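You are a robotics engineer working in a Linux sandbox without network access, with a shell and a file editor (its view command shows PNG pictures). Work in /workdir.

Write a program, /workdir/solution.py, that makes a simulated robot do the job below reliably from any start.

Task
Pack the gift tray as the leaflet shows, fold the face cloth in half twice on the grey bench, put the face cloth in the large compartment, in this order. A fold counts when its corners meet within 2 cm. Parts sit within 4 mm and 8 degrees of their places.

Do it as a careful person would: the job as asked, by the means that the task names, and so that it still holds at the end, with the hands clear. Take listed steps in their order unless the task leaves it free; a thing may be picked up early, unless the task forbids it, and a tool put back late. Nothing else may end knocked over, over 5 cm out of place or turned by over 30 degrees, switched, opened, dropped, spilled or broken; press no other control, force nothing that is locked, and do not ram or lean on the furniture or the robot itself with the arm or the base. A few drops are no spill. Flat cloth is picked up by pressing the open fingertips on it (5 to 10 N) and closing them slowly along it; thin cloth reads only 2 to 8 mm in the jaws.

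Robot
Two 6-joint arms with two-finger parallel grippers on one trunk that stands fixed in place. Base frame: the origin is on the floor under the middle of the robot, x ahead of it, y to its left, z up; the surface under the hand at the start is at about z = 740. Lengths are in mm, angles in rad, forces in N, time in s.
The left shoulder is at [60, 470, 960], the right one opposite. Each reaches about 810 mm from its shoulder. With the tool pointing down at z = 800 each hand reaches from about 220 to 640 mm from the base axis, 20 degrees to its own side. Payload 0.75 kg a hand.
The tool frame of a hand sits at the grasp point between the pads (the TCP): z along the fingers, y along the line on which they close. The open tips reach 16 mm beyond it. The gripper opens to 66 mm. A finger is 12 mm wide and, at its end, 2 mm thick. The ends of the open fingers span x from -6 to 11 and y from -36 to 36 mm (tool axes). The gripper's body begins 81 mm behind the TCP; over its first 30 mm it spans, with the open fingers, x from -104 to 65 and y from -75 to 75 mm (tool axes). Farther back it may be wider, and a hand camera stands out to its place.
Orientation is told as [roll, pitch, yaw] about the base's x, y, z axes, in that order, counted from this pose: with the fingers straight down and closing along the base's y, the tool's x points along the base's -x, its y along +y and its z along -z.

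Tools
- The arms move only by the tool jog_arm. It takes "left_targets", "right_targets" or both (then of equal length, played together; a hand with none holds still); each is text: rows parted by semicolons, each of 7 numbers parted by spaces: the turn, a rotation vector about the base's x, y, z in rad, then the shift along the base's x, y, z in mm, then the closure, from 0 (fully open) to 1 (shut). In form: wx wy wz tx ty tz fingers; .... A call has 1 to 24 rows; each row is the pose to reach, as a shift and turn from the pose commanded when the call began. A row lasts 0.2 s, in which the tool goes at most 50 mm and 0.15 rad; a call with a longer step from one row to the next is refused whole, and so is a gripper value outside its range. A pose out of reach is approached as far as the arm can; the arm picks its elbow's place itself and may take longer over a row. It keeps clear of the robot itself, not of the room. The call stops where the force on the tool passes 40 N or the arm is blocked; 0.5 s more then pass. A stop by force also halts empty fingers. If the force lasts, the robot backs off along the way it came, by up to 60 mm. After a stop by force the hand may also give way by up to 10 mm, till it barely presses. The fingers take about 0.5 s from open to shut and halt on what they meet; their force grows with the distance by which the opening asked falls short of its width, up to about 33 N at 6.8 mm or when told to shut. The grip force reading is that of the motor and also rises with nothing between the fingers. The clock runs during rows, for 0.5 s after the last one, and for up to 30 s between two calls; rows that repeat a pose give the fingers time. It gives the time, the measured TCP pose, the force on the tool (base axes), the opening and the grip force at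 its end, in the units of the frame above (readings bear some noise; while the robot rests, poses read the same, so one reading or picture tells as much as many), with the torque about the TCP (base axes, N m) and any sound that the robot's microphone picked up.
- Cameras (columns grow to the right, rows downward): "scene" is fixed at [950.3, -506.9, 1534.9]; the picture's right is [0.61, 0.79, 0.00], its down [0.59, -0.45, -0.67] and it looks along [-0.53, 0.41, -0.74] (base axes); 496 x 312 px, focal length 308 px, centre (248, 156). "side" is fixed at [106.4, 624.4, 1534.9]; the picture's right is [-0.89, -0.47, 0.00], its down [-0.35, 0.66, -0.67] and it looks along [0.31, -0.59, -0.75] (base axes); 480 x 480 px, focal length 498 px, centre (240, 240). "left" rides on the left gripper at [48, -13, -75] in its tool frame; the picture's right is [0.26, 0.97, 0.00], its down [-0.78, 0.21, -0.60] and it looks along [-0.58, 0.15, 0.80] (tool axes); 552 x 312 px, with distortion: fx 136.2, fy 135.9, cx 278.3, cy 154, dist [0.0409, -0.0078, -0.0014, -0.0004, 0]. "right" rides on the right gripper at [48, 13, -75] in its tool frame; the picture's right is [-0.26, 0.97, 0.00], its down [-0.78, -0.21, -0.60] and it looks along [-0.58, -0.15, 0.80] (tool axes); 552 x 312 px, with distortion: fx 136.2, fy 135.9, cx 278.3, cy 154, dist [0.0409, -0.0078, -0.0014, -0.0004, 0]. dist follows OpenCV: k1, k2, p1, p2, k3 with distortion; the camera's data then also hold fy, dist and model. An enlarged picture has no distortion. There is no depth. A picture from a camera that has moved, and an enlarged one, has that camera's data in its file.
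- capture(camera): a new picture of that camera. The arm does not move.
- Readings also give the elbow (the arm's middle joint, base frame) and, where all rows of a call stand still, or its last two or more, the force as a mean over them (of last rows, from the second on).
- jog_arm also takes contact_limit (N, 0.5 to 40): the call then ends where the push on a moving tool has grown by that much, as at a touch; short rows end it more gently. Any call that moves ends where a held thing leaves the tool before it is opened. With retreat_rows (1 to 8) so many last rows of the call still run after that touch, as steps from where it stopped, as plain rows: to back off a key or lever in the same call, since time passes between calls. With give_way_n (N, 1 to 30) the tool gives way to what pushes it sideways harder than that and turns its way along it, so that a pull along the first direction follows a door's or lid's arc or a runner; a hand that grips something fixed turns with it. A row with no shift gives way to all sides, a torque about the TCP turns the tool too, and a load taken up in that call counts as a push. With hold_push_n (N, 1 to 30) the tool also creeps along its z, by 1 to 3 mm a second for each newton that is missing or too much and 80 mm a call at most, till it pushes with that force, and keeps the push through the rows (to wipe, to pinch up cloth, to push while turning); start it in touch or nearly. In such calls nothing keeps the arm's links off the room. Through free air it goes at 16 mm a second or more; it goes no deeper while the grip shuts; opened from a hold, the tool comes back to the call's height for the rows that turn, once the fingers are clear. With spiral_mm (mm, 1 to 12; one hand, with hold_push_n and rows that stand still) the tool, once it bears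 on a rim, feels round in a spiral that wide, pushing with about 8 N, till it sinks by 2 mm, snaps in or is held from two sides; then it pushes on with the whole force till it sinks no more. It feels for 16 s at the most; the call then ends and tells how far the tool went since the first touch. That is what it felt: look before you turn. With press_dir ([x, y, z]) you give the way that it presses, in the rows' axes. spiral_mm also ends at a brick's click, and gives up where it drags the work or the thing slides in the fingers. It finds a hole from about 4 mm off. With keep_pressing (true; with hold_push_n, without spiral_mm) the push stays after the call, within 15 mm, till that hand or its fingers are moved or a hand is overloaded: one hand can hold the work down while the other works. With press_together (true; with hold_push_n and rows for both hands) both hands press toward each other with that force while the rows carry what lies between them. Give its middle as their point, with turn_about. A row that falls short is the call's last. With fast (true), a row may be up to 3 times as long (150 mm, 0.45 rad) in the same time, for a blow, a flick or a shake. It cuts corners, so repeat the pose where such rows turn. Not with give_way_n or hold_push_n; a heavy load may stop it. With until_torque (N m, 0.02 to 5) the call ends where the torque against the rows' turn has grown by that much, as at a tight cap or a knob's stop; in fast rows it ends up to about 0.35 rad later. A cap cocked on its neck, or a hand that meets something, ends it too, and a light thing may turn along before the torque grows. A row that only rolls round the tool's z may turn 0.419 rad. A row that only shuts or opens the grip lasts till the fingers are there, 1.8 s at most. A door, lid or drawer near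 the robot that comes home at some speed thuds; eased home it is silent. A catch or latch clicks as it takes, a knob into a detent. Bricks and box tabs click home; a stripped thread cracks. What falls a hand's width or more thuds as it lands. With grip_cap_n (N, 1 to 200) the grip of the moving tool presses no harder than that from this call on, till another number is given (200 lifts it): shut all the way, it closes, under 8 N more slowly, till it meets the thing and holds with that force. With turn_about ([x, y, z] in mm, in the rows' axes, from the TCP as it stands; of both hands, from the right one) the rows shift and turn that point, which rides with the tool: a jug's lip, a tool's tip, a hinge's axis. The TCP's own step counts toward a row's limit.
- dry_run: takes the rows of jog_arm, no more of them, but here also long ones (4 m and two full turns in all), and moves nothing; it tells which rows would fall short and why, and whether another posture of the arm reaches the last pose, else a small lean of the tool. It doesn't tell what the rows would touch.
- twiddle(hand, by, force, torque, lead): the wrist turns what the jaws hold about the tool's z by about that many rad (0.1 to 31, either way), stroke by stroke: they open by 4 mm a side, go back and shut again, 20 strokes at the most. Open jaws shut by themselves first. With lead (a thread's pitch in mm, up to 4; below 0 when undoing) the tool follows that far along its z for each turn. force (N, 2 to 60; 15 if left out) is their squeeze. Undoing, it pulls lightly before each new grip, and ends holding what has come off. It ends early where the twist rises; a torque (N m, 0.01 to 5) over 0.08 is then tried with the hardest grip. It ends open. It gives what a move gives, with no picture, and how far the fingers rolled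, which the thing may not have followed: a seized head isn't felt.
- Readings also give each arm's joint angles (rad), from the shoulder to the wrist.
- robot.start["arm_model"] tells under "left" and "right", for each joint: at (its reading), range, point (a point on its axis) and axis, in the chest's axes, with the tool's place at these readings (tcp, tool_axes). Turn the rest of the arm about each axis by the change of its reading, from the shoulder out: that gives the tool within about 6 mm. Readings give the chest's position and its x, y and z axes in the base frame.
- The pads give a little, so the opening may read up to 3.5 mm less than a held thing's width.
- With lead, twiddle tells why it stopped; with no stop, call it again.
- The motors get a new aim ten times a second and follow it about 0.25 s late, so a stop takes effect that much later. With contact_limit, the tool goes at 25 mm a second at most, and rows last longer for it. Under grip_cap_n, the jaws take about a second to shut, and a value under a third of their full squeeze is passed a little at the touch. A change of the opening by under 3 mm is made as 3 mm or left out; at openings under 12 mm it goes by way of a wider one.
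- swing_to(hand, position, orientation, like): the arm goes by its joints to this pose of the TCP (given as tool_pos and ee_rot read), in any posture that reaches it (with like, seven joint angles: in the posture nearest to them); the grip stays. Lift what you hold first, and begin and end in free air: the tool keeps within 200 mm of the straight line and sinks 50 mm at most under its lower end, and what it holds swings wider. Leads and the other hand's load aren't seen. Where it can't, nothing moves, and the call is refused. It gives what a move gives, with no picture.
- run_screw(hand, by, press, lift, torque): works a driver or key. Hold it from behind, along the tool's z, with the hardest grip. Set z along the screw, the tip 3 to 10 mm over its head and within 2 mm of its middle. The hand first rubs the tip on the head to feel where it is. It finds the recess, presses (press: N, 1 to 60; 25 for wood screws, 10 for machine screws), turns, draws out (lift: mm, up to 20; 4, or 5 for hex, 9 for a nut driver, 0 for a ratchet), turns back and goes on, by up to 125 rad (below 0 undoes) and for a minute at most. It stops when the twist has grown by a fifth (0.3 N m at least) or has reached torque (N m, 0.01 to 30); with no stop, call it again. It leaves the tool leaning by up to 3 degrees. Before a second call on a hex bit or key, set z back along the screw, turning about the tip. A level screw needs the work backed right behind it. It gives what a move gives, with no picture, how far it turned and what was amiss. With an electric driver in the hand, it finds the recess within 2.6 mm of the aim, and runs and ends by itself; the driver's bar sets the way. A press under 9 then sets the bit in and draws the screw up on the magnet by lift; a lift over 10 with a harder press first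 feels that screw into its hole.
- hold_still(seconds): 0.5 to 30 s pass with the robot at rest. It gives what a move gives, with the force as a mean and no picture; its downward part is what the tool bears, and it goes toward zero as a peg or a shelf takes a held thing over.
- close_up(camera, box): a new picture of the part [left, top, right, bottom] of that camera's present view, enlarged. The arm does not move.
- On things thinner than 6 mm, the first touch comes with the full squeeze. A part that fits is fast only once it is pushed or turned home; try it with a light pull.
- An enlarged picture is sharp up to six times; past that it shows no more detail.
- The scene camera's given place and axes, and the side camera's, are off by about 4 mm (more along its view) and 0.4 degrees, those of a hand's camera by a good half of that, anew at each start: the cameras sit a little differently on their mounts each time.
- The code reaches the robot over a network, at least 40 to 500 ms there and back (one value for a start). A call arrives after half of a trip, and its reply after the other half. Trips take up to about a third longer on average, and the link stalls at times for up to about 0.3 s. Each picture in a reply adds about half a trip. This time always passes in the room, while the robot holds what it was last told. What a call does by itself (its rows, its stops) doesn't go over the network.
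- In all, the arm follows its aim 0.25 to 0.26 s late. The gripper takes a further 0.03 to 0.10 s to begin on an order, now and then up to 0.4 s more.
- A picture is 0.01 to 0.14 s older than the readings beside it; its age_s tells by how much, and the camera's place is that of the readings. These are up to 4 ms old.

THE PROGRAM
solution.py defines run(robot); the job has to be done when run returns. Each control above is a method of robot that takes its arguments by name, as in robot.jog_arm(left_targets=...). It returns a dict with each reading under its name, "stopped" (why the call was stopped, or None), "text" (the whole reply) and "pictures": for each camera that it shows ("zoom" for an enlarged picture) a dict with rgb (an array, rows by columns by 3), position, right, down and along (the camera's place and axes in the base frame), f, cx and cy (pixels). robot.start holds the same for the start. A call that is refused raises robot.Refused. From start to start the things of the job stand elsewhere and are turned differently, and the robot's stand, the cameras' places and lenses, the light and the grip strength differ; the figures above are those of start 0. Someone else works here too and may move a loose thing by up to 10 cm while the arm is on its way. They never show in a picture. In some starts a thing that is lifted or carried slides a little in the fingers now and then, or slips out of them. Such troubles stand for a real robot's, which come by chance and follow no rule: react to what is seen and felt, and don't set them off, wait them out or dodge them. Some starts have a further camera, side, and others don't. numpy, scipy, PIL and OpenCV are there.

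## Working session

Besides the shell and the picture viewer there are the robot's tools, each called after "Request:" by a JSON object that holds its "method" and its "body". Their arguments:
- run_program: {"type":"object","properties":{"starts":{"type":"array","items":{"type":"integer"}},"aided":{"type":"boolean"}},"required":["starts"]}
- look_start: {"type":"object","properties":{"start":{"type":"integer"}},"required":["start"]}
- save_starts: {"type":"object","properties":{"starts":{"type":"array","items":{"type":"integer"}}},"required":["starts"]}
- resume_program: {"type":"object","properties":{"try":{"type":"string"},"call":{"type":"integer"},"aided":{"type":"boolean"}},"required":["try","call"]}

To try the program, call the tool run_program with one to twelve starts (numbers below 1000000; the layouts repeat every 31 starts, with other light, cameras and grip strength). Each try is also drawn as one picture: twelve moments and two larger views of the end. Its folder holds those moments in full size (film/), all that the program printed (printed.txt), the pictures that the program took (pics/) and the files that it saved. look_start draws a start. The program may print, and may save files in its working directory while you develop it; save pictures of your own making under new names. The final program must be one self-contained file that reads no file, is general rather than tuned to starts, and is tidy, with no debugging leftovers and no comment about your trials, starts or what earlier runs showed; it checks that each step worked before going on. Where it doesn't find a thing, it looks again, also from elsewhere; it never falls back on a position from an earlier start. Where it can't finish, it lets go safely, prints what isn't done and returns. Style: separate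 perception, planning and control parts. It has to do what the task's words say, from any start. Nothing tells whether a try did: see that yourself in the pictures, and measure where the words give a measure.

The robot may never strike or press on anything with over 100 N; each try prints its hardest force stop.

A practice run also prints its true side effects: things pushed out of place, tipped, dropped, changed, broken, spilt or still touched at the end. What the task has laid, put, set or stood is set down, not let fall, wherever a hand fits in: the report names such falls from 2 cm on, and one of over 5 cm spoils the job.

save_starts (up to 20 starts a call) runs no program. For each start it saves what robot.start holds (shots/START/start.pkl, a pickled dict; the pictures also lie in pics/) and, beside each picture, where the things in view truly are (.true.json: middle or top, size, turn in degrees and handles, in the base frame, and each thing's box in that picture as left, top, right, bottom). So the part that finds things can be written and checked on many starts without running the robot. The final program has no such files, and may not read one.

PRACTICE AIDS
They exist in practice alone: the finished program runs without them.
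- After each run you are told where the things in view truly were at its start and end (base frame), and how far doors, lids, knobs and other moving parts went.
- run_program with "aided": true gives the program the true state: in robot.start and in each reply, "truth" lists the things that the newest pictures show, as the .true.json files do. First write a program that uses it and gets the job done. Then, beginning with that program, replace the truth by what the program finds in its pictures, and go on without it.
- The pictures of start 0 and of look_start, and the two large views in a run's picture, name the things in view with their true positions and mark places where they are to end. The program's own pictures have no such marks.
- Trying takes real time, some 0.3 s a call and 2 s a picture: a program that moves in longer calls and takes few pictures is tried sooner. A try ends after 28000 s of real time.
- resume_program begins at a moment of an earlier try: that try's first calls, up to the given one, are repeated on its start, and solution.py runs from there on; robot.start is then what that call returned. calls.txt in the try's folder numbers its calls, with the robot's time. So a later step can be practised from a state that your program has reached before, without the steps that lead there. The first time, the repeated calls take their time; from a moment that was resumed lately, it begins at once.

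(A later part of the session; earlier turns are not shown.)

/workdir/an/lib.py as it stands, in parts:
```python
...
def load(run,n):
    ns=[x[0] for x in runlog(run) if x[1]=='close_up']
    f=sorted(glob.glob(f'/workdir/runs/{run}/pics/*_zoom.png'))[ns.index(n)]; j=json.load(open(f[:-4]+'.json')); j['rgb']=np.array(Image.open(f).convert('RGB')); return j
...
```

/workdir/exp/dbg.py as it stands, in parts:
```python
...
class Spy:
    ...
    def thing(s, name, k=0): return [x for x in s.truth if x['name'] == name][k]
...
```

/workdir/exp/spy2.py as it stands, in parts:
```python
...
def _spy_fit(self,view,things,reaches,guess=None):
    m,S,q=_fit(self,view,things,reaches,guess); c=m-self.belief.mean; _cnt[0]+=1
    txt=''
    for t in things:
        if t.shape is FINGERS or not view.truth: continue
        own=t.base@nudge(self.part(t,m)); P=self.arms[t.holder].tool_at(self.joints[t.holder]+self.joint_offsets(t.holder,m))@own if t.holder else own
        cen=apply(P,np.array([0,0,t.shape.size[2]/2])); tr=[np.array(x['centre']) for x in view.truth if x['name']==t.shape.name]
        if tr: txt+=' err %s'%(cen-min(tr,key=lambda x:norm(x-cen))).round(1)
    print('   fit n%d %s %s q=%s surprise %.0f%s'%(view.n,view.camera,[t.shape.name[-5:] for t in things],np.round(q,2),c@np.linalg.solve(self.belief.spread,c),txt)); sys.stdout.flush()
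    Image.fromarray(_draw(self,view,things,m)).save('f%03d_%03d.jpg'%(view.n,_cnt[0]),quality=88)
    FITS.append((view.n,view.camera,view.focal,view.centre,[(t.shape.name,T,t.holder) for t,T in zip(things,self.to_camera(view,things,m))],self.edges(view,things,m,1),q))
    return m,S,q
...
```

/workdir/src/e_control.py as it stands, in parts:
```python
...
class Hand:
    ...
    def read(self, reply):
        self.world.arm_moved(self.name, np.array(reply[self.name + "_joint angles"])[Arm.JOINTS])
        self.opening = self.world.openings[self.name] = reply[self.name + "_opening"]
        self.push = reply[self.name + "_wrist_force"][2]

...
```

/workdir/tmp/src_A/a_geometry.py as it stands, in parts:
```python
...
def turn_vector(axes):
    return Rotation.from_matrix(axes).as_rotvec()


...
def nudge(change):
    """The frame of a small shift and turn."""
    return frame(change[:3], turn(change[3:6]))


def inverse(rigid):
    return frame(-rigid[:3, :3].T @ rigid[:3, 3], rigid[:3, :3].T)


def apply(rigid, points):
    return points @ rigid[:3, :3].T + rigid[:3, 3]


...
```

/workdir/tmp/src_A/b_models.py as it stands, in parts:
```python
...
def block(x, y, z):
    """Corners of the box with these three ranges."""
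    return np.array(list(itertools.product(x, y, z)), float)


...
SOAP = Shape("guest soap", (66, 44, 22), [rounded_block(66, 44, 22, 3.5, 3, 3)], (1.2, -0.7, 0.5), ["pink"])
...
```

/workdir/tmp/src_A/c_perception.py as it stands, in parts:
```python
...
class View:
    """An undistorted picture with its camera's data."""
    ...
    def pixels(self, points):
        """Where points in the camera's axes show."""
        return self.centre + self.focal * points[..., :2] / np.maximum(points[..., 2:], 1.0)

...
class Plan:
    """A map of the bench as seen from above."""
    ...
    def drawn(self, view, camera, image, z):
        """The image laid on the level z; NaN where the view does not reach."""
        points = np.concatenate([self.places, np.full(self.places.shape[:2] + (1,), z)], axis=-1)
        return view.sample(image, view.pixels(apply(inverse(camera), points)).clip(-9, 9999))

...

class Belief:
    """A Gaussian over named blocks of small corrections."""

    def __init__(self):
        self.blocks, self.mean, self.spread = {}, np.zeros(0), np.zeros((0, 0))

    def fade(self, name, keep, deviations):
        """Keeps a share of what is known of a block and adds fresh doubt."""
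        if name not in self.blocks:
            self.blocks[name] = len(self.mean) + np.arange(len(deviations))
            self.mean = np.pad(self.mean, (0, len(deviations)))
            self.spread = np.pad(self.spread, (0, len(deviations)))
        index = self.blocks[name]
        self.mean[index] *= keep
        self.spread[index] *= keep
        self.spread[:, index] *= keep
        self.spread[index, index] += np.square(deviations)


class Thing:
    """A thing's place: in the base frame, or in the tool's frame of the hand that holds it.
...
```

```bash
cd /workdir; for r in 029_start1 029_start23 029_start6 018_start11 018_start14; do echo == $r; grep -B6 "^seated" runs/$r/out.txt | grep -v "^--" | grep -v "q=\[[0-9.]*\] " | sed 's/surprise//; s/   fit //' | cut -c1-130 | head -36; done
```

```text
== 029_start1
n36 right [' dish', ' tray'] q=[0.96 0.97]  1 err [1.3 1.7 1.3] err [ 1.4  0.5 -0. ]
  line [-0.11 -0.59  3.21  0.    0.01 -0.  ]
  in [-1.06 -0.74 -1.16  0.    0.01 -0.  ]
  end [ 0.86  0.76 -0.1   0.    0.01  0.  ]
n41 right [' dish', ' tray'] q=[0.96 0.99]  2 err [2.4 1.7 2. ] err [ 1.7  1.6 -0. ]
seated [-1.34  0.98  2.06] [-0.98  0.99  0.22] 3.3539920722142647
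n101 right [' rack', ' tray'] q=[0.96 0.97]  0 err [5.3 0.8 1. ] err [ 4.2 -1.6 -0.1]
  line [ 0.32 -0.13 -0.69  0.01 -0.01  0.  ]
  in [ 0.88  0.67 -0.15  0.   -0.01  0.01]
  end [ 0.88  0.67 -0.15  0.   -0.01  0.01]
n106 right [' rack', ' tray'] q=[0.98 0.99]  2 err [4.8 1.4 1. ] err [ 4.8 -1.5 -0.1]
seated [-1.6   2.28  1.72] [ 0.18  0.15 -0.32] 1.9150053970977186
n152 right [' soap', ' tray'] q=[0.94 0.98]  0 err [5.6 2.2 1.1] err [ 4.6 -1.4 -0.1]
  line [ 0.35 -0.05 -0.3  -0.01 -0.   -0.  ]
  in [-1.74 -0.17 -2.02 -0.01 -0.01 -0.  ]
  end [-0.18 -0.2  -2.01  0.   -0.   -0.  ]
n157 right [' soap', ' tray'] q=[0.99 1.  ]  3 err [5.5 0.4 1.1] err [ 4.9 -1.9 -0.1]
seated [-0.4   2.88  2.39] [ 0.59  0.06 -0.09] 2.6492111107990635
n201 right ['light', ' tray'] q=[0.97 0.98]  0 err [ 4.6 -1.4  1. ] err [ 5.4 -1.1 -0.1]
  line [ 0.06 -0.54  1.16 -0.01 -0.01 -0.01]
  in [-1.11 -0.33 -1.16 -0.   -0.01 -0.01]
  end [-1.11 -0.33 -1.16 -0.   -0.01 -0.01]
n205 right ['light', ' tray'] q=[0.94 0.98]  4 err [ 5.2 -0.8  2.2] err [ 5.  -0.8 -0.1]
seated [-1.76 -1.03  2.53] [1.2  2.01 0.54] 3.303579096061099
n247 right ['light', ' tray'] q=[0.79 0.92]  0 err [6.1 1.8 1.8] err [ 4.1 -0.1 -0.1]
  line [-0.05 -0.22 -2.47  0.   -0.01 -0.  ]
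  in [ 0.28 -0.84  0.12  0.   -0.01 -0.  ]
  end [ 0.28 -0.84  0.12  0.   -0.01 -0.  ]
n251 right ['light', ' tray'] q=[0.94 0.98]  1 err [4.9 1.6 0.3] err [ 4.1 -0.2 -0.1]
seated [0.06 0.41 0.55] [ 0.18 -1.02  0.25] 0.893566264759618
n254 right [' soap', ' tray'] q=[0.26 0.45]  1 err [ 8.9  0.2 -0.9] err [ 6.6  1.  -0.1]
n254 right [' soap', ' tray'] q=[0.74 0.45]  7 err [-0.3  0.8 -7.6] err [ 6.7  0.8 -0.1]
seated [-0.6  12.93 -6.03] [13.42 -0.7  -0.2 ] -0.5726206087246064
REVIEW FAILED guest soap
LOST guest soap [ 353.57 -451.73  870.29   -0.     -0.02   -0.01] 64.5
n261 right ['light', ' tray'] q=[1.   0.99]  7 err [5.9 1.3 4. ] err [ 5.2  0.3 -0.1]
== 029_start23
n46 right [' dish', ' tray'] q=[0.97 1.  ]  0 err [-4.5  2.2  2. ] err [-5.3  2.9  0.1]
  line [-0.9  -0.14  2.71  0.02 -0.01 -0.02]
  in [-2.79 -0.29 -2.35  0.01 -0.02 -0.02]
  end [ 1.18  1.42 -0.58  0.01 -0.   -0.02]
n52 right [' dish', ' tray'] q=[0.94 1.  ]  0 err [-3.8  2.9  0.8] err [-4.9  2.6  0.1]
seated [0.19 0.78 0.65] [ 0.76 -0.1   0.29] 1.1109740811136695
n110 right [' rack', ' tray'] q=[0.9  0.96]  0 err [-3.9 -1.2  1.4] err [-4.8 -1.6  0.1]
  line [ 0.47  0.37  2.34  0.   -0.    0.01]
  in [-2.31  0.56 -0.26 -0.   -0.01  0.02]
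  end [ 1.23 -0.53  0.34 -0.    0.01  0.01]
n115 right [' rack', ' tray'] q=[0.96 1.  ]  2 err [-3.5 -0.6  1.6] err [-3.8 -2.3  0.1]
seated [1.99 2.19 1.95] [ 0.19 -0.89  0.27] 2.7073670087620036
n162 right [' soap', ' tray'] q=[0.64 0.96]  1 err [-1.8 -0.2  1.2] err [-4.6 -2.1  0.1]
  line [-0.25 -0.12  1.01  0.    0.01 -0.  ]
  in [-1.64  0.34 -1.61 -0.    0.    0.  ]
  end [ 1.24 -0.22 -0.75  0.    0.02 -0.  ]
n167 right [' soap', ' tray'] q=[0.96 1.  ]  1 err [-2.4 -1.4 -0.2] err [-4.  -2.7  0.1]
seated [1.32 3.04 0.6 ] [ 0.31  0.27 -0.28] 0.8684729161511013
n190 right [' soap', ' tray'] q=[0.64 0.99]  0 err [-3.8 -1.9  0.7] err [-4.4 -2.3  0.1]
  line [ 1.03 -0.55  0.47  0.01  0.01 -0.02]
  in [-0.95 -0.71 -1.42  0.01  0.   -0.02]
  end [-0.95 -0.71 -1.42  0.01  0.   -0.02]
n194 right [' soap', ' tray'] q=[0.98 1.  ]  1 err [-3.5 -1.5  0.9] err [-4.1 -3.   0.1]
seated [1.49 0.04 1.69] [ 0.43  0.04 -0.21] 1.8761266341673877
n241 right ['light', ' tray'] q=[0.88 0.99]  0 err [-4.1 -1.5  2.5] err [-3.1 -3.   0.1]
  line [-0.39  0.5   3.14 -0.   -0.01 -0.02]
  in [-0.05  0.1  -0.51  0.01 -0.01 -0.02]
  end [-0.05  0.1  -0.51  0.01 -0.01 -0.02]
n245 right ['light', ' tray'] q=[0.9  0.92]  1 err [-3.2 -0.8  1.8] err [-3.1 -2.1  0.1]
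seated [-0.02 -0.36  1.62] [-0.1   0.54  0.36] 1.7977642208896392
n282 right ['light', ' tray'] q=[0.9  0.85]  0 err [-1.2 -1.5  2.7] err [-3.  -1.5  0.1]
  line [-0.8  -0.01  1.06  0.    0.01 -0.02]
  in [-2.04 -0.29 -0.87  0.    0.   -0.02]
  end [-2.   -0.26 -0.72  0.    0.   -0.02]
n287 right ['light', ' tray'] q=[0.99 0.99]  1 err [-2.3 -0.6  1.4] err [-3.1 -1.8  0.1]
seated [ 1.19 -0.47  1.23] [ 0.48 -1.    0.07] 1.5957832244145536
== 029_start6
n59 right [' dish', ' tray'] q=[0.96 1.  ]  0 err [ 0.8 -3.6  1.2] err [ 1.5 -2.1  0. ]
  line [ 0.48 -0.12 -1.63 -0.01 -0.    0.  ]
  in [-0.5  -0.49 -2.5  -0.01 -0.01 -0.  ]
  end [-0.5  -0.49 -2.5  -0.01 -0.01 -0.  ]
n64 right [' dish', ' tray'] q=[0.89 1.  ]  2 err [ 1.7 -2.2 -0.7] err [ 1.4 -3.6  0. ]
seated [ 2.02 -0.42  2.29] [ 0.13 -1.65  0.4 ] 3.8041940196726465
n112 right [' rack', ' tray'] q=[0.93 0.99]  0 err [-0.2 -3.2  1. ] err [ 0.8 -3.6  0.1]
  line [-1.01  0.2   1.67 -0.   -0.01  0.01]
  in [-1.89  0.01 -2.35  0.   -0.01  0.01]
  end [-1.89  0.01 -2.35  0.   -0.01  0.01]
n118 right [' rack', ' tray'] q=[0.31 0.34]  5 err [11.9 -2.3 -1.4] err [ 9.3 -4.1  0. ]
n118 right [' rack', ' tray'] q=[0.93 0.98]  16 err [ 2.9 -2.2  1. ] err [ 3.5 -3.6  0. ]
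seated [ 1.54 -0.52  5.42] [-0.48 -2.5   0.14] 7.547511066004338
n132 right [' rack', ' tray'] q=[0.94 0.99]  0 err [ 1.8 -4.1  1.4] err [ 2.2 -3.7  0.1]
  line [ 0.38 -0.14  0.21 -0.   -0.    0.01]
  in [-0.34 -0.45 -0.57 -0.01 -0.01  0.01]
  end [-0.34 -0.45 -0.57 -0.01 -0.01  0.01]
n136 right [' rack', ' tray'] q=[0.81 1.  ]  5 err [ 2.  -2.8 -0.6] err [ 2.  -4.3  0. ]
seated [ 2.52 -0.99  3.84] [ 0.17 -2.39 -0.01] 5.747616782089326
n292 right [' soap', ' tray'] q=[0.94 0.96]  2 err [-2.1 -6.9  0.8] err [-2.8 -7.9  0.1]
  line [ 0.64  0.13  0.21 -0.   -0.01 -0.01]
  in [-1.11 -0.1  -3.58 -0.   -0.02 -0.01]
  spiral [-0.51  7.19 -0.79  0.06 -0.   -0.02]
  end [-3.56  1.7  -1.27  0.01 -0.01  0.01]
n299 right [' soap', ' tray'] q=[0.97 0.97]  12 err [-3.  -4.8  0. ] err [-5.2 -7.4  0.1]
seated [5.65 1.76 0.99] [ 0.47  1.03 -0.09] 1.7401645576174283
n322 right [' soap', ' tray'] q=[0.63 0.85]  0 err [-3.9 -6.1  1.2] err [-4.7 -6.9  0.1]
  line [0.81 0.34 2.84 0.   0.01 0.01]
  in [ 0.15  0.09 -1.32  0.    0.    0.01]
  end [ 0.15  0.09 -1.32  0.    0.    0.01]
n326 right [' soap', ' tray'] q=[0.87 0.96]  1 err [-3.1 -4.9 -0.1] err [-4.2 -7.4  0.1]
seated [ 2.1  -0.42  0.9 ] [ 0.48  0.51 -0.07] 1.360440602935723
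n373 right ['light', ' tray'] q=[1.   0.81]  1 err [-4.2 -2.8  0.7] err [-3.2 -5.   0.1]
  line [ 0.37  0.35  0.71 -0.    0.   -0.  ]
  in [ 0.01  0.52 -0.73 -0.    0.01  0.  ]
  end [ 0.01  0.52 -0.73 -0.    0.01  0.  ]
== 018_start11
n80 right [' dish', ' tray'] q=[0.88 1.  ]  1 err [ 3.4 -6.5  1.8] err [ 4.2 -4.8  0.1]
  line [ 0.66  0.33  0.91  0.01  0.   -0.01]
  in [ 1.22  0.91 -1.56  0.01  0.01 -0.01]
  end [ 0.96  0.   -1.58  0.    0.   -0.02]
n86 right [' dish', ' tray'] q=[0.91 1.  ]  1 err [ 4.7 -7.6  0.3] err [ 3.9 -5.   0.1]
seated [-1.53 -0.02  0.05] [-0.09  1.04  0.57]
n154 right [' rack', ' tray'] q=[0.98 1.  ]  1 err [ 4.8 -3.9  1.1] err [ 4.5 -3.   0.1]
  line [ 0.49 -0.31 -0.5   0.   -0.   -0.01]
  in [-2.62 -0.64 -3.39  0.   -0.01 -0.01]
  end [-2.16 -1.22 -3.02 -0.   -0.01 -0.01]
n160 right [' rack', ' tray'] q=[0.98 0.99]  1 err [ 5.8 -4.6  1.2] err [ 5.2 -2.9  0.1]
seated [0.35 0.23 1.67] [-0.05  0.65 -0.49]
n204 right [' soap', ' tray'] q=[0.93 1.  ]  1 err [ 4.5 -2.5  0.5] err [ 5.1 -1.9  0.1]
  line [ 0.3  -0.1  -0.46  0.01 -0.02  0.  ]
  in [-0.99 -1.37 -1.39  0.   -0.02 -0.  ]
  end [-0.8  -0.67 -1.41  0.01 -0.02  0.  ]
n210 right [' soap', ' tray'] q=[0.96 1.  ]  1 err [ 5.7 -3.8  1. ] err [ 5. -2.  0.]
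seated [-0.28  0.07  1.99] [0.07 0.26 0.  ]
n250 right ['light', ' tray'] q=[0.97 0.78]  1 err [ 6.3 -3.   2.5] err [ 5.2 -2.2 -0. ]
  line [ 0.42  0.16 -0.14  0.01 -0.   -0.02]
  in [-0.36  0.03 -1.93  0.01 -0.   -0.02]
  end [-0.36  0.03 -1.93  0.01 -0.   -0.02]
n255 right ['light', ' tray'] q=[0.89 0.83]  1 err [ 6.4 -4.1  1. ] err [ 4.5 -2.6 -0. ]
seated [ 0.06 -1.37  1.22] [-0.   -1.06  0.06]
n302 right ['light', ' tray'] q=[0.97 0.94]  1 err [ 3.5 -2.8  3.3] err [ 4.9 -2.4 -0.1]
  line [ 0.34  0.1  -0.02  0.   -0.02 -0.  ]
  in [-1.78  0.09 -3.33  0.01 -0.02 -0.  ]
  end [-1.96 -0.64 -3.79 -0.   -0.02 -0.01]
n308 right ['light', ' tray'] q=[0.93 0.98]  2 err [ 3.7 -2.6  0.4] err [ 4.  -2.4 -0.1]
seated [ 0.59 -0.2   0.6 ] [ 1.24 -2.25  0.18]
== 018_start14
n74 right [' dish', ' tray'] q=[0.89 0.96]  0 err [2.4 3.3 0.5] err [3.4 2.5 0.2]
  line [ 0.71  0.36  1.32 -0.01 -0.03  0.01]
  in [-0.29 -0.28 -2.34 -0.01 -0.03  0.01]
  end [-0.29 -0.28 -2.34 -0.01 -0.03  0.01]
n79 right [' dish', ' tray'] q=[0.91 1.  ]  0 err [3.1 2.1 0.8] err [2.9 2.8 0.2]
seated [-0.92 -1.42  0.49] [-0.44  0.16  0.38]
n154 right [' rack', ' tray'] q=[0.95 1.  ]  1 err [3.1 3.  1.6] err [3.3 4.1 0.2]
  line [-0.22  0.51 -1.77 -0.   -0.02  0.01]
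  in [-2.18 -0.54 -3.33 -0.01 -0.03  0.  ]
  end [-1.9  -0.15 -3.51 -0.   -0.03  0.  ]
n160 right [' rack', ' tray'] q=[0.39 0.3 ]  1 err [15.2  4.3  1.1] err [12.9  4.1  0.2]
n160 right [' rack', ' tray'] q=[0.99 0.98]  15 err [6.4 4.2 2.7] err [6.3 4.6 0.2]
seated [1.41 0.29 2.91] [-0.71  0.98 -0.16]
n207 right [' soap', ' tray'] q=[0.75 0.97]  0 err [4.8 3.6 2.2] err [5.3 4.6 0.2]
  line [ 0.58 -0.07 -0.78 -0.   -0.01 -0.  ]
  in [-1.88 -1.52 -1.73 -0.01 -0.02 -0.01]
  end [ 0.61  0.27 -1.74 -0.   -0.   -0.  ]
n213 right [' soap', ' tray'] q=[0.91 0.99]  1 err [5.  4.6 0.7] err [5.  4.4 0.2]
seated [0.16 1.   1.31] [-0.32  0.31 -0.35]
n266 right ['light', ' tray'] q=[0.91 0.83]  0 err [5.6 4.5 3.8] err [5.2 5.1 0.2]
  line [ 0.87 -0.61 -2.    0.   -0.02 -0.01]
  in [-1.12 -0.88 -2.91  0.   -0.03 -0.02]
  end [-0.44 -0.18 -2.91 -0.   -0.03 -0.01]
n272 right ['light', ' tray'] q=[0.87 0.82]  1 err [6.1 5.  1.6] err [4.7 4.8 0.2]
seated [-0.48  1.03  1.36] [-0.16 -0.38 -0.19]
n316 right ['light', ' tray'] q=[0.94 0.89]  0 err [3.4 3.8 2.5] err [3.9 5.6 0.2]
  line [ 0.26  0.03 -1.75 -0.   -0.02 -0.01]
  in [-0.02 -0.56 -3.02 -0.01 -0.03 -0.01]
  end [-0.02 -0.56 -3.02 -0.01 -0.03 -0.01]
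n321 right ['light', ' tray'] q=[0.9  0.96]  2 err [3.  4.4 2.1] err [4.4 4.6 0.1]
seated [1.43 0.38 1.9 ] [-0.05 -1.13  0.19]
```

```bash
cd /workdir; python3 - <<'E'
import re
p='src/c_perception.py'; s=open(p).read()
s=s.replace('''class Belief:
''','''def top_face(view, shape, to_camera, margin):
    """A plan of the shape's top face with a margin round it, and the redness that the view shows on it."""
    half = shape.size[:2] / 2 + margin
    plan = Plan(-half, half + 0.1, 0.5)
    redness = (view.log - view.white) @ np.array([1, -1, 0], np.float32)
    return plan, np.nan_to_num(plan.drawn(view, inverse(to_camera), redness, shape.size[2]))


def find_pattern(view, thing, to_camera):
    """Points of the thing's top face and the pixels at which its pattern shows them, or None if that is not found."""
    plan, face = top_face(view, thing.shape, to_camera, 16)
    match, pattern = max(((cv2.minMaxLoc(cv2.matchTemplate(face, pattern, cv2.TM_CCOEFF_NORMED)), pattern)
                          for pattern in (thing.pattern, thing.pattern[::-1, ::-1].copy())), key=lambda pair: pair[0][1])
    warp = np.array([[1, 0, match[3][0]], [0, 1, match[3][1]], [0, 0, 1]], np.float32)
    try:
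        likeness, warp = cv2.findTransformECC(pattern, face, warp, cv2.MOTION_HOMOGRAPHY, (3, 40, 1e-4), None, 5)
    except cv2.error:
        return None
    size = np.array(pattern.shape[::-1]) - 1
    cells = block(*np.linspace((0, 0), size, 4).T, [0])[:, :2]
    seen = plan.low + plan.cell * cv2.perspectiveTransform(cells[None], warp)[0]
    points, seen = (np.c_[flat, np.full(len(flat), thing.shape.size[2])] for flat in (plan.cell * (cells - size / 2), seen))
    return (points, view.pixels(apply(to_camera, seen))) if likeness > 0.85 else None


class Belief:
''')
open(p,'w').write(s)
E
cat > an/soap3.py <<'E'
exec(open('/workdir/an/lib.py').read())
import time
S=pickle.load(open('/workdir/tmp/soap.pkl','rb'))
_e=cv2.findTransformECC; LK=[0]
def e(*a):
    r=_e(*a); LK[0]=r[0]; return r
cv2.findTransformECC=e
for run in sorted({s['run'] for s in S}-{'029_start23'}):
    ss=[s for s in S if s['run']==run]; k=[i for i,s in enumerate(ss) if s['cam']=='right'][0]
    th=Thing(SOAP); s=ss[k]; th.pattern=top_face(View(s['cam'],s['pic']),SOAP,s['T'],-3.5)[1]; print('==',run,'learn',s['n'],s['q'])
    for s in (ss if len(ss)<20 else ss[:16]+ss[16::5]+ss[-3:]):
        v=View(s['cam'],s['pic']); T=s['T'].copy(); t0=time.time()
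        for it in range(3):
            r=find_pattern(v,th,T)
            if r is None: break
            o=least_squares(lambda x:(v.pixels(apply(T@nudge(x),r[0]))-r[1]).ravel(),np.zeros(6),x_scale=[1,1,1,.02,.02,.02]); T=T@nudge(o.x)
        if r is None: print(s['n'],s['cam'][0],'NONE',LK); continue
        d=inverse(s['T'])@T
        print(s['n'],s['cam'][0]+('H' if s['holder'] else ' '),'q%.2f lk%.2f rms%.2f'%(s['q'],LK[0],np.sqrt(np.mean(o.fun**2))),'d',apply(d,np.array([0,0,11.]))-[0,0,11],np.degrees(turn_vector(d[:3,:3])).round(1),'abs',apply(T,np.array([0,0,11.])).round(1) if s['holder'] else '')
print(time.time()-t0)
E
python3 an/soap3.py
```

```text
== 010_start15 learn 124 0.9421965317919075
108 l  q0.96 lk1.00 rms0.05 d [ 0.14 -0.07 -0.62] [-0.4  0.4 -0.1] abs 
111 l  q0.80 lk0.99 rms0.27 d [-0.32 -0.18 -0.79] [-0.6  0.2  0. ] abs 
115 lH q0.61 lk0.99 rms0.29 d [ 0.41  0.05 -0.84] [ 0.3 -0.3 -0.1] abs [ -0.3 -14.2  97.2]
117 l NONE [0.614603933275159]
121 l  q0.91 lk0.99 rms0.14 d [-0.44  0.05 -0.47] [0.8 0.1 0.2] abs 
124 r  q0.94 lk1.00 rms0.03 d [-0.07  0.02 -0.25] [ 0.   0.1 -0. ] abs 
127 r  q0.95 lk1.00 rms0.12 d [-0.36 -0.05 -0.28] [-0.3 -0.4  0. ] abs 
130 r  q0.92 lk1.00 rms0.13 d [-0.41 -0.01 -0.41] [-0.3 -0.4 -0. ] abs 
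135 rH q0.80 lk0.99 rms0.10 d [ 0.48 -0.03 -0.65] [-0.1 -0.1  0. ] abs [ -0.5 -15.5  93.4]
137 rH q0.88 lk1.00 rms0.05 d [ 0.64 -0.09 -0.87] [-0.1 -0.1  0.1] abs [ -0.5 -15.4  93.3]
141 rH q0.64 lk1.00 rms0.07 d [0.39 0.76 1.47] [-4.5  0.7 -0.3] abs [ -0.  -11.3  87.6]
144 rH q0.77 lk1.00 rms0.06 d [0.61 0.28 0.12] [-4.1  1.  -0.4] abs [ -0.  -11.2  87.5]
148 r  q0.97 lk1.00 rms0.03 d [ 0.61 -0.25 -1.11] [-1.2  0.1 -0.1] abs 
== 010_start4 learn 137 0.9470588235294117
115 l  q0.99 lk1.00 rms0.19 d [-0.65  0.21 -0.59] [ 0.9 -0.8  0.3] abs 
119 l  q0.73 lk0.99 rms0.65 d [ 0.12  0.43 -0.87] [ 0.5 -0.2  0.1] abs 
123 l  q0.75 lk0.99 rms0.59 d [ 0.42  0.46 -1.35] [ 0.7 -0.2  0. ] abs 
128 lH q0.54 lk0.97 rms0.72 d [ 0.39  0.3  -1.32] [ 0.7 -0.4 -0.1] abs [  2.3 -15.7  99.5]
130 lH q0.52 lk0.98 rms0.56 d [ 0.61  0.49 -2.  ] [ 1.   0.  -0.2] abs [  2.4 -15.7  99.8]
134 l  q0.88 lk0.99 rms0.31 d [-0.03  0.34 -1.6 ] [ 0.5 -0.3  0.1] abs 
137 r  q0.95 lk1.00 rms0.02 d [-0.09  0.03 -0.26] [ 0.1  0.2 -0. ] abs 
140 r  q0.89 lk0.99 rms0.21 d [-0.59  0.   -0.44] [-0.5 -0.7 -0.1] abs 
144 rH q0.77 lk0.99 rms0.25 d [ 1.08 -0.11 -0.9 ] [ 0.5  0.2 -0.2] abs [ -0.3 -11.8  99.8]
146 rH q0.87 lk0.99 rms0.11 d [ 1.37 -0.18 -1.34] [ 0.3  0.2 -0.1] abs [ -0.3 -11.8 100. ]
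150 rH q0.88 lk0.99 rms0.09 d [ 1.5  -0.13 -1.45] [ 0.1  0.  -0. ] abs [ -0.3 -11.8  99.9]
154 rH q0.81 lk0.99 rms0.09 d [ 1.39 -0.28 -1.4 ] [ 0.1 -0.3  0. ] abs [ -0.3 -11.8  99.9]
158 r  q0.91 lk1.00 rms0.06 d [ 0.88 -0.23 -1.24] [-0.2  0.3 -0.2] abs 
== 018_start1 learn 120 0.9705882352941176
99 l  q0.73 lk1.00 rms0.08 d [ 0.16  0.27 -0.55] [-0.4  0.6  1.3] abs 
103 l  q0.92 lk0.99 rms0.18 d [ 0.11 -0.25 -0.48] [-0.7 -0.6  0.5] abs 
105 l  q0.96 lk0.99 rms0.17 d [ 0.05 -0.29 -0.56] [-0.7 -0.5  0.3] abs 
110 lH q0.73 lk0.99 rms0.27 d [-0.01  0.27 -0.48] [0.9 0.6 0.1] abs [  3.3 -16.9  97.6]
112 lH q0.36 lk0.99 rms0.32 d [0.12 0.39 3.61] [ 1.  11.1  0.1] abs [  3.4 -16.9  97.8]
117 l  q0.92 lk1.00 rms0.13 d [-0.35  0.15 -0.24] [0.9 0.5 0. ] abs 
120 r  q0.97 lk1.00 rms0.01 d [-0.19  0.06 -0.49] [0.1 0.4 0. ] abs 
122 r  q0.85 lk1.00 rms0.27 d [-0.34 -0.01 -0.52] [0.2 0.4 0. ] abs 
127 rH q0.84 lk0.99 rms0.29 d [ 0.77 -0.25 -0.88] [ 0.1 -0.4 -0. ] abs [ -4.6 -17.9 100.5]
129 rH q0.82 lk1.00 rms0.15 d [ 0.86 -0.13 -1.19] [ 0.2 -0.4  0.3] abs [ -4.5 -17.8 100.5]
133 rH q0.94 lk1.00 rms0.14 d [ 0.82 -0.29 -1.13] [-0.1 -0.5  0.2] abs [ -4.6 -17.8 100.5]
136 rH q0.93 lk1.00 rms0.14 d [ 0.83 -0.24 -1.08] [-0.1 -0.4  0.2] abs [ -4.5 -17.8 100.5]
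142 r  q0.95 lk1.00 rms0.08 d [ 0.67 -0.53 -1.72] [-0.  -0.2 -0.1] abs 
== 018_start11 learn 189 0.9588235294117647
165 l  q0.96 lk1.00 rms0.06 d [ 0.17 -0.42 -0.58] [-0.9 -0.6 -0.1] abs 
169 l  q0.83 lk0.99 rms0.34 d [ 0.74 -0.07 -1.16] [-0.4 -0.7 -0.2] abs 
172 l  q0.90 lk0.99 rms0.34 d [ 0.86 -0.06 -1.3 ] [-0.3 -0.7 -0.2] abs 
178 lH q0.77 lk0.99 rms0.38 d [ 1.1  -0.06 -1.13] [ 0.2 -0.3 -0.4] abs [  0.2 -17.1  98.8]
180 lH q0.74 lk0.99 rms0.37 d [ 1.19  0.08 -1.01] [ 0.4 -0.1 -0.3] abs [  0.2 -17.1  98.8]
186 l  q0.92 lk1.00 rms0.16 d [ 0.73  0.02 -1.57] [-0.5 -0.3 -0.1] abs 
189 r  q0.96 lk1.00 rms0.01 d [ 0.18 -0.06 -0.46] [-0.1 -0.4 -0. ] abs 
193 r  q0.76 lk1.00 rms0.25 d [ 0.22  0.01 -0.3 ] [ 0.1 -0.2  0.1] abs 
199 rH q0.90 lk0.99 rms0.30 d [ 1.06 -0.4  -0.91] [-1.4 -0.3 -0.2] abs [  0.2 -15.9 101.5]
201 rH q0.93 lk1.00 rms0.13 d [ 1.16 -0.06 -1.23] [-0.9 -0.1  0.2] abs [  0.3 -15.9 101.4]
204 rH q0.93 lk1.00 rms0.12 d [ 1.05 -0.15 -1.13] [-0.7 -0.   0.3] abs [  0.3 -15.9 101.4]
210 r  q0.96 lk1.00 rms0.05 d [ 0.8  -0.47 -1.94] [0.1 0.2 0.2] abs 
== 018_start14 learn 188 0.9176470588235294
165 l  q0.92 lk1.00 rms0.09 d [-0.54 -0.   -1.34] [-2.3 -0.7 -0.1] abs 
169 l  q0.95 lk0.99 rms0.24 d [-0.67  0.16 -1.24] [-1.4 -0.6 -0. ] abs 
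176 lH q0.57 lk0.99 rms0.13 d [ 0.75 -0.31 -1.01] [0.7 0.5 0.2] abs [  0.4 -16.7  92.6]
180 lH q0.51 lk0.99 rms0.12 d [ 0.81 -0.08 -1.67] [2.1 0.4 0.3] abs [  0.7 -18.7  95.5]
185 l  q0.94 lk0.99 rms0.09 d [ 0.58  0.32 -0.53] [3.6 0.2 0.4] abs 
188 r  q0.92 lk1.00 rms0.02 d [ 0.09 -0.01 -0.27] [-0.  -0.2  0. ] abs 
192 r  q0.86 lk0.99 rms0.27 d [ 0.69 -0.32 -0.42] [ 0.4  0.9 -0.2] abs 
194 r  q0.84 lk0.99 rms0.26 d [ 0.69 -0.29 -0.45] [ 0.4  0.8 -0.2] abs 
201 rH q0.56 lk0.99 rms0.25 d [ 0.97 -0.39 -0.62] [-0.9  0.6 -0.4] abs [  0.9 -11.9  97.7]
203 rH q0.67 lk1.00 rms0.15 d [ 1.12 -0.51 -1.32] [-1.1  1.  -0.4] abs [  0.8 -11.8  97.4]
207 rH q0.75 lk1.00 rms0.14 d [ 1.19 -0.64 -1.06] [-0.7  0.2 -0.4] abs [  0.9 -11.8  97.6]
213 r  q0.91 lk1.00 rms0.06 d [ 1.   -0.49 -0.8 ] [ 0.6  0.4 -0. ] abs 
== 029_start1 learn 133 0.9764705882352941
111 l  q0.79 lk1.00 rms0.07 d [ 0.18  0.38 -0.42] [ 0.3 -0.   0.7] abs 
115 l  q0.92 lk0.99 rms0.18 d [ 0.08 -0.17 -0.38] [ 0.  -0.8  0.3] abs 
118 l  q0.93 lk0.99 rms0.19 d [ 0.07 -0.15 -0.41] [ 0.1 -0.8  0.2] abs 
123 lH q0.65 lk0.99 rms0.28 d [-0.02  0.22 -0.26] [-0.1  0.7  0.5] abs [  3.1 -14.9  96.3]
125 lH q0.15 lk0.99 rms0.33 d [-3.37 -0.02  1.93] [0.  3.1 0.6] abs [  3.  -15.   96.5]
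130 l  q0.85 lk1.00 rms0.12 d [-2.17 -0.11  1.89] [ 0.4  0.8 -0.4] abs 
133 r  q0.98 lk1.00 rms0.01 d [-0.19  0.06 -0.51] [0.1 0.4 0. ] abs 
137 r  q0.86 lk0.99 rms0.27 d [-0.36 -0.01 -0.51] [0.1 0.3 0.1] abs 
143 rH q0.94 lk0.99 rms0.28 d [ 0.86 -0.26 -0.87] [-0.5 -0.3  0. ] abs [ -4.3 -17.6 101.7]
145 rH q0.91 lk1.00 rms0.13 d [ 0.89 -0.07 -1.04] [-0.2 -0.1  0.2] abs [ -4.3 -17.5 101.6]
149 rH q0.93 lk1.00 rms0.12 d [ 0.86 -0.27 -0.93] [0.  0.1 0.5] abs [ -4.3 -17.6 101.6]
152 rH q0.94 lk1.00 rms0.13 d [ 0.9  -0.27 -0.88] [-0.1  0.3  0.4] abs [ -4.3 -17.6 101.6]
157 r  q0.99 lk1.00 rms0.08 d [ 0.8  -0.18 -1.86] [-0.4  0.1  0.2] abs 
254 r  q0.74 lk1.00 rms0.07 d [0.08 1.99 6.61] [-13.8  -0.2   0.1] abs 
258 r  q0.97 lk1.00 rms0.06 d [ 0.59 -0.24 -0.52] [-0.5  0.3  0.3] abs 
== 029_start2 learn 180 0.9588235294117647
153 l  q0.69 lk1.00 rms0.08 d [-5.13  0.24  1.07] [ 0.  -0.2  1. ] abs 
157 l  q0.64 lk0.99 rms0.32 d [-3.38  0.12  0.64] [0.6 0.6 1. ] abs 
160 l  q0.64 lk0.99 rms0.32 d [-3.8   0.18  0.57] [0.6 0.7 1. ] abs 
163 l  q0.64 lk0.99 rms0.33 d [-3.7   0.17  0.39] [0.6 0.7 1. ] abs 
169 lH q0.62 lk0.99 rms0.44 d [-0.8  -0.01  0.33] [0.1 1.4 1. ] abs [  3.3 -17.   96. ]
172 lH q0.27 lk0.99 rms0.58 d [-1.31 -0.28  5.35] [0.1 4.6 1.2] abs [  3.3 -17.   95.4]
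177 l  q0.85 lk0.99 rms0.24 d [-3.7  -0.47  4.16] [1.1 0.9 0.2] abs 
180 r  q0.96 lk1.00 rms0.01 d [-0.2   0.04 -0.46] [0.  0.4 0. ] abs 
184 r  q0.89 lk0.99 rms0.46 d [-0.62 -0.01 -0.31] [0.1 0.3 0.4] abs 
190 rH q0.88 lk0.99 rms0.50 d [ 0.79 -0.04 -0.25] [-1.1  0.   0.4] abs [  0.1 -13.  100.1]
192 rH q0.80 lk1.00 rms0.23 d [ 0.84  0.05 -0.88] [-0.9  0.4  0.8] abs [  0.  -13.  100.1]
196 rH q0.55 lk1.00 rms0.21 d [ 3.16  0.42 -1.52] [ 0.4 -6.4  0.9] abs [  0.1 -12.7  99.6]
199 rH q0.53 lk0.99 rms0.24 d [ 4.73  0.65 -4.59] [ 0.5 -5.1  0.4] abs [  0.1 -12.6  99.5]
203 rH q0.74 lk0.99 rms0.25 d [ 4.46  1.28 -7.93] [ 0.2 -9.8  0. ] abs [  0.1 -12.   98.4]
207 rH q0.61 lk0.99 rms0.25 d [ 4.    1.35 -5.59] [  0.6 -10.3  -0.6] abs [-0.2 -9.6 93.2]
211 rH q0.67 lk0.99 rms0.50 d [0.77 0.53 0.83] [ 1.   0.6 -0.1] abs [-0.2 -9.4 93. ]
213 rH q0.90 lk1.00 rms0.22 d [0.64 0.2  0.1 ] [ 0.8 -0.4  0.5] abs [-0.4 -9.5 92.7]
229 rH q0.76 lk0.99 rms0.20 d [ 0.49  0.24 -1.91] [-0.4 -7.2  0.9] abs [ -0.8 -10.   90.6]
245 rH q0.79 lk0.99 rms0.19 d [ 0.19  0.11 -1.87] [ -0.9 -10.4   0.9] abs [ -1.3 -10.3  89.1]
263 rH q0.73 lk0.99 rms0.26 d [ 0.29  0.48 -1.73] [ 0.9 -4.6  1. ] abs [ -0.5 -12.7  95.5]
282 rH q0.81 lk0.99 rms0.26 d [ 1.41  0.61 -4.37] [ -0.3 -10.    0.4] abs [ -1.  -11.4  91.5]
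298 rH q0.93 lk1.00 rms0.22 d [ 0.64 -0.1  -0.62] [-1.2 -2.3  1.1] abs [ -1.2 -11.9  90.8]
315 rH q0.75 lk0.99 rms0.20 d [-0.04  0.12 -0.06] [-2.2 -9.   1.4] abs [ -1.4 -12.7  90. ]
334 r  q0.85 lk0.99 rms0.26 d [ 1.31 -0.39  0.72] [-1.9 -8.4  0.6] abs 
354 rH q0.54 lk0.99 rms0.28 d [ 4.63  0.85 -4.27] [ 0.5 -6.3  0.3] abs [ -0.7 -11.   92.2]
370 rH q0.81 lk0.99 rms0.23 d [ 0.72  0.15 -1.01] [-0.7 -4.4  1. ] abs [ -1.2 -11.6  90.6]
386 rH q0.91 lk1.00 rms0.21 d [ 0.57 -0.23 -0.58] [-2.1 -3.7  1.5] abs [ -1.4 -11.8  89.7]
386 rH q0.91 lk1.00 rms0.21 d [ 0.57 -0.23 -0.58] [-2.1 -3.7  1.5] abs [ -1.4 -11.8  89.7]
390 rH q0.85 lk0.99 rms0.19 d [ 0.31 -0.11 -0.61] [-2.3 -6.7  1.2] abs [ -1.5 -12.1  89.4]
396 r  q0.96 lk1.00 rms0.10 d [ 0.67 -0.06  0.72] [-0.7 -0.5  0.8] abs 
== 029_start6 learn 165 0.9176470588235294
141 l  q0.86 lk1.00 rms0.17 d [-2.23  1.21  1.62] [ 2.3 -1.   0.1] abs 
145 l  q0.52 lk0.98 rms0.62 d [0.17 1.28 1.64] [ 1.5 -0.9  0. ] abs 
148 l  q0.53 lk0.98 rms0.59 d [0.18 1.23 1.36] [ 1.2 -0.9  0.1] abs 
154 lH q0.42 lk0.98 rms0.65 d [-1.7   1.3   0.66] [1.5 1.9 0.1] abs [  1.8 -14.7 102.2]
157 lH q0.39 lk0.99 rms0.40 d [-3.15 -0.06  1.39] [ 1.7 -3.6  0.2] abs [  1.7 -14.8 101.8]
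162 l  q0.90 lk0.99 rms0.22 d [-1.55  0.11  0.83] [ 1.2 -0.2  0.2] abs 
165 r  q0.92 lk1.00 rms0.02 d [-0.09  0.01 -0.28] [-0.   0.1  0. ] abs 
168 r  q0.66 lk0.99 rms0.24 d [ 1.56 -0.5   1.48] [-0.4 -0.8  0.1] abs 
174 rH q0.52 lk0.99 rms0.23 d [ 0.92 -0.37  0.36] [-0.4 -1.5 -0.3] abs [ -1.2 -12.9 100.6]
176 rH q0.64 lk0.99 rms0.14 d [ 4.02 -0.73 -2.59] [-0.4  4.  -0.7] abs [ -1.2 -12.9 100.4]
180 rH q0.54 lk0.99 rms0.09 d [ 1.78  0.57 -6.7 ] [-0.2  1.3 -0.2] abs [ -1.3 -13.  100.5]
184 rH q0.57 lk0.99 rms0.08 d [ 1.62  0.17 -6.58] [ 0.6 -2.2 -0.2] abs [ -1.3 -12.8  99.9]
187 rH q0.56 lk0.99 rms0.11 d [ 1.87  0.26 -7.32] [ 0.  -2.4 -0.2] abs [ -1.3 -12.7  99.7]
191 rH q0.52 lk0.99 rms0.08 d [ 1.46  0.33 -5.57] [ 0.8 -3.2 -0.1] abs [ -1.6 -11.6  96.9]
194 rH q0.61 lk0.99 rms0.07 d [ 1.41  0.11 -5.14] [ 1.  -3.7 -0.2] abs [ -1.7 -11.6  96.8]
198 rH q0.61 lk0.99 rms0.10 d [ 1.55 -0.17 -5.91] [ 0.9 -3.8 -0.4] abs [ -1.6 -11.5  96.9]
201 rH q0.61 lk0.99 rms0.13 d [ 1.73 -0.32 -6.16] [ 0.5 -3.  -0.4] abs [ -1.6 -11.3  96.8]
220 rH q0.61 lk0.99 rms0.04 d [ 1.15 -0.97 -9.25] [ 1.4 -2.2 -0.1] abs [ -1.8 -11.5  96.2]
238 rH q0.45 lk0.99 rms0.13 d [-0.55 -1.08 -5.5 ] [ 2.6  8.4 -0.5] abs [ -1.9 -11.3  95.7]
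254 rH q0.68 lk0.99 rms0.06 d [ 1.31  0.1  -6.17] [ 1.5 -1.8 -1. ] abs [ -1.9 -11.3  95.6]
269 rH q0.93 lk0.99 rms0.15 d [ 0.91  0.12 -1.26] [1.6 0.2 0.1] abs [ -2.  -12.9  95.5]
284 rH q0.93 lk0.99 rms0.17 d [ 0.85  0.06 -1.27] [ 1.8 -1.2  0.7] abs [ -2.2 -12.9  95.2]
304 r  q0.89 lk0.99 rms0.18 d [ 0.95 -0.37 -0.4 ] [1.4 0.5 0.3] abs 
322 rH q0.63 lk0.99 rms0.13 d [ 1.27 -0.36 -0.81] [0.2 0.4 0.1] abs [ -1.1 -14.2 103.6]
326 r  q0.87 lk1.00 rms0.05 d [ 0.99 -0.34  0.1 ] [0.7 0.8 0. ] abs 
445 r  q0.96 lk0.99 rms0.14 d [ 0.32 -0.84 -1.71] [-0.3  3.2 -0.6] abs 
582 r  q0.97 lk0.99 rms0.12 d [ 0.41 -1.07 -1.77] [-0.7  2.8 -0.7] abs 
0.03015756607055664
```

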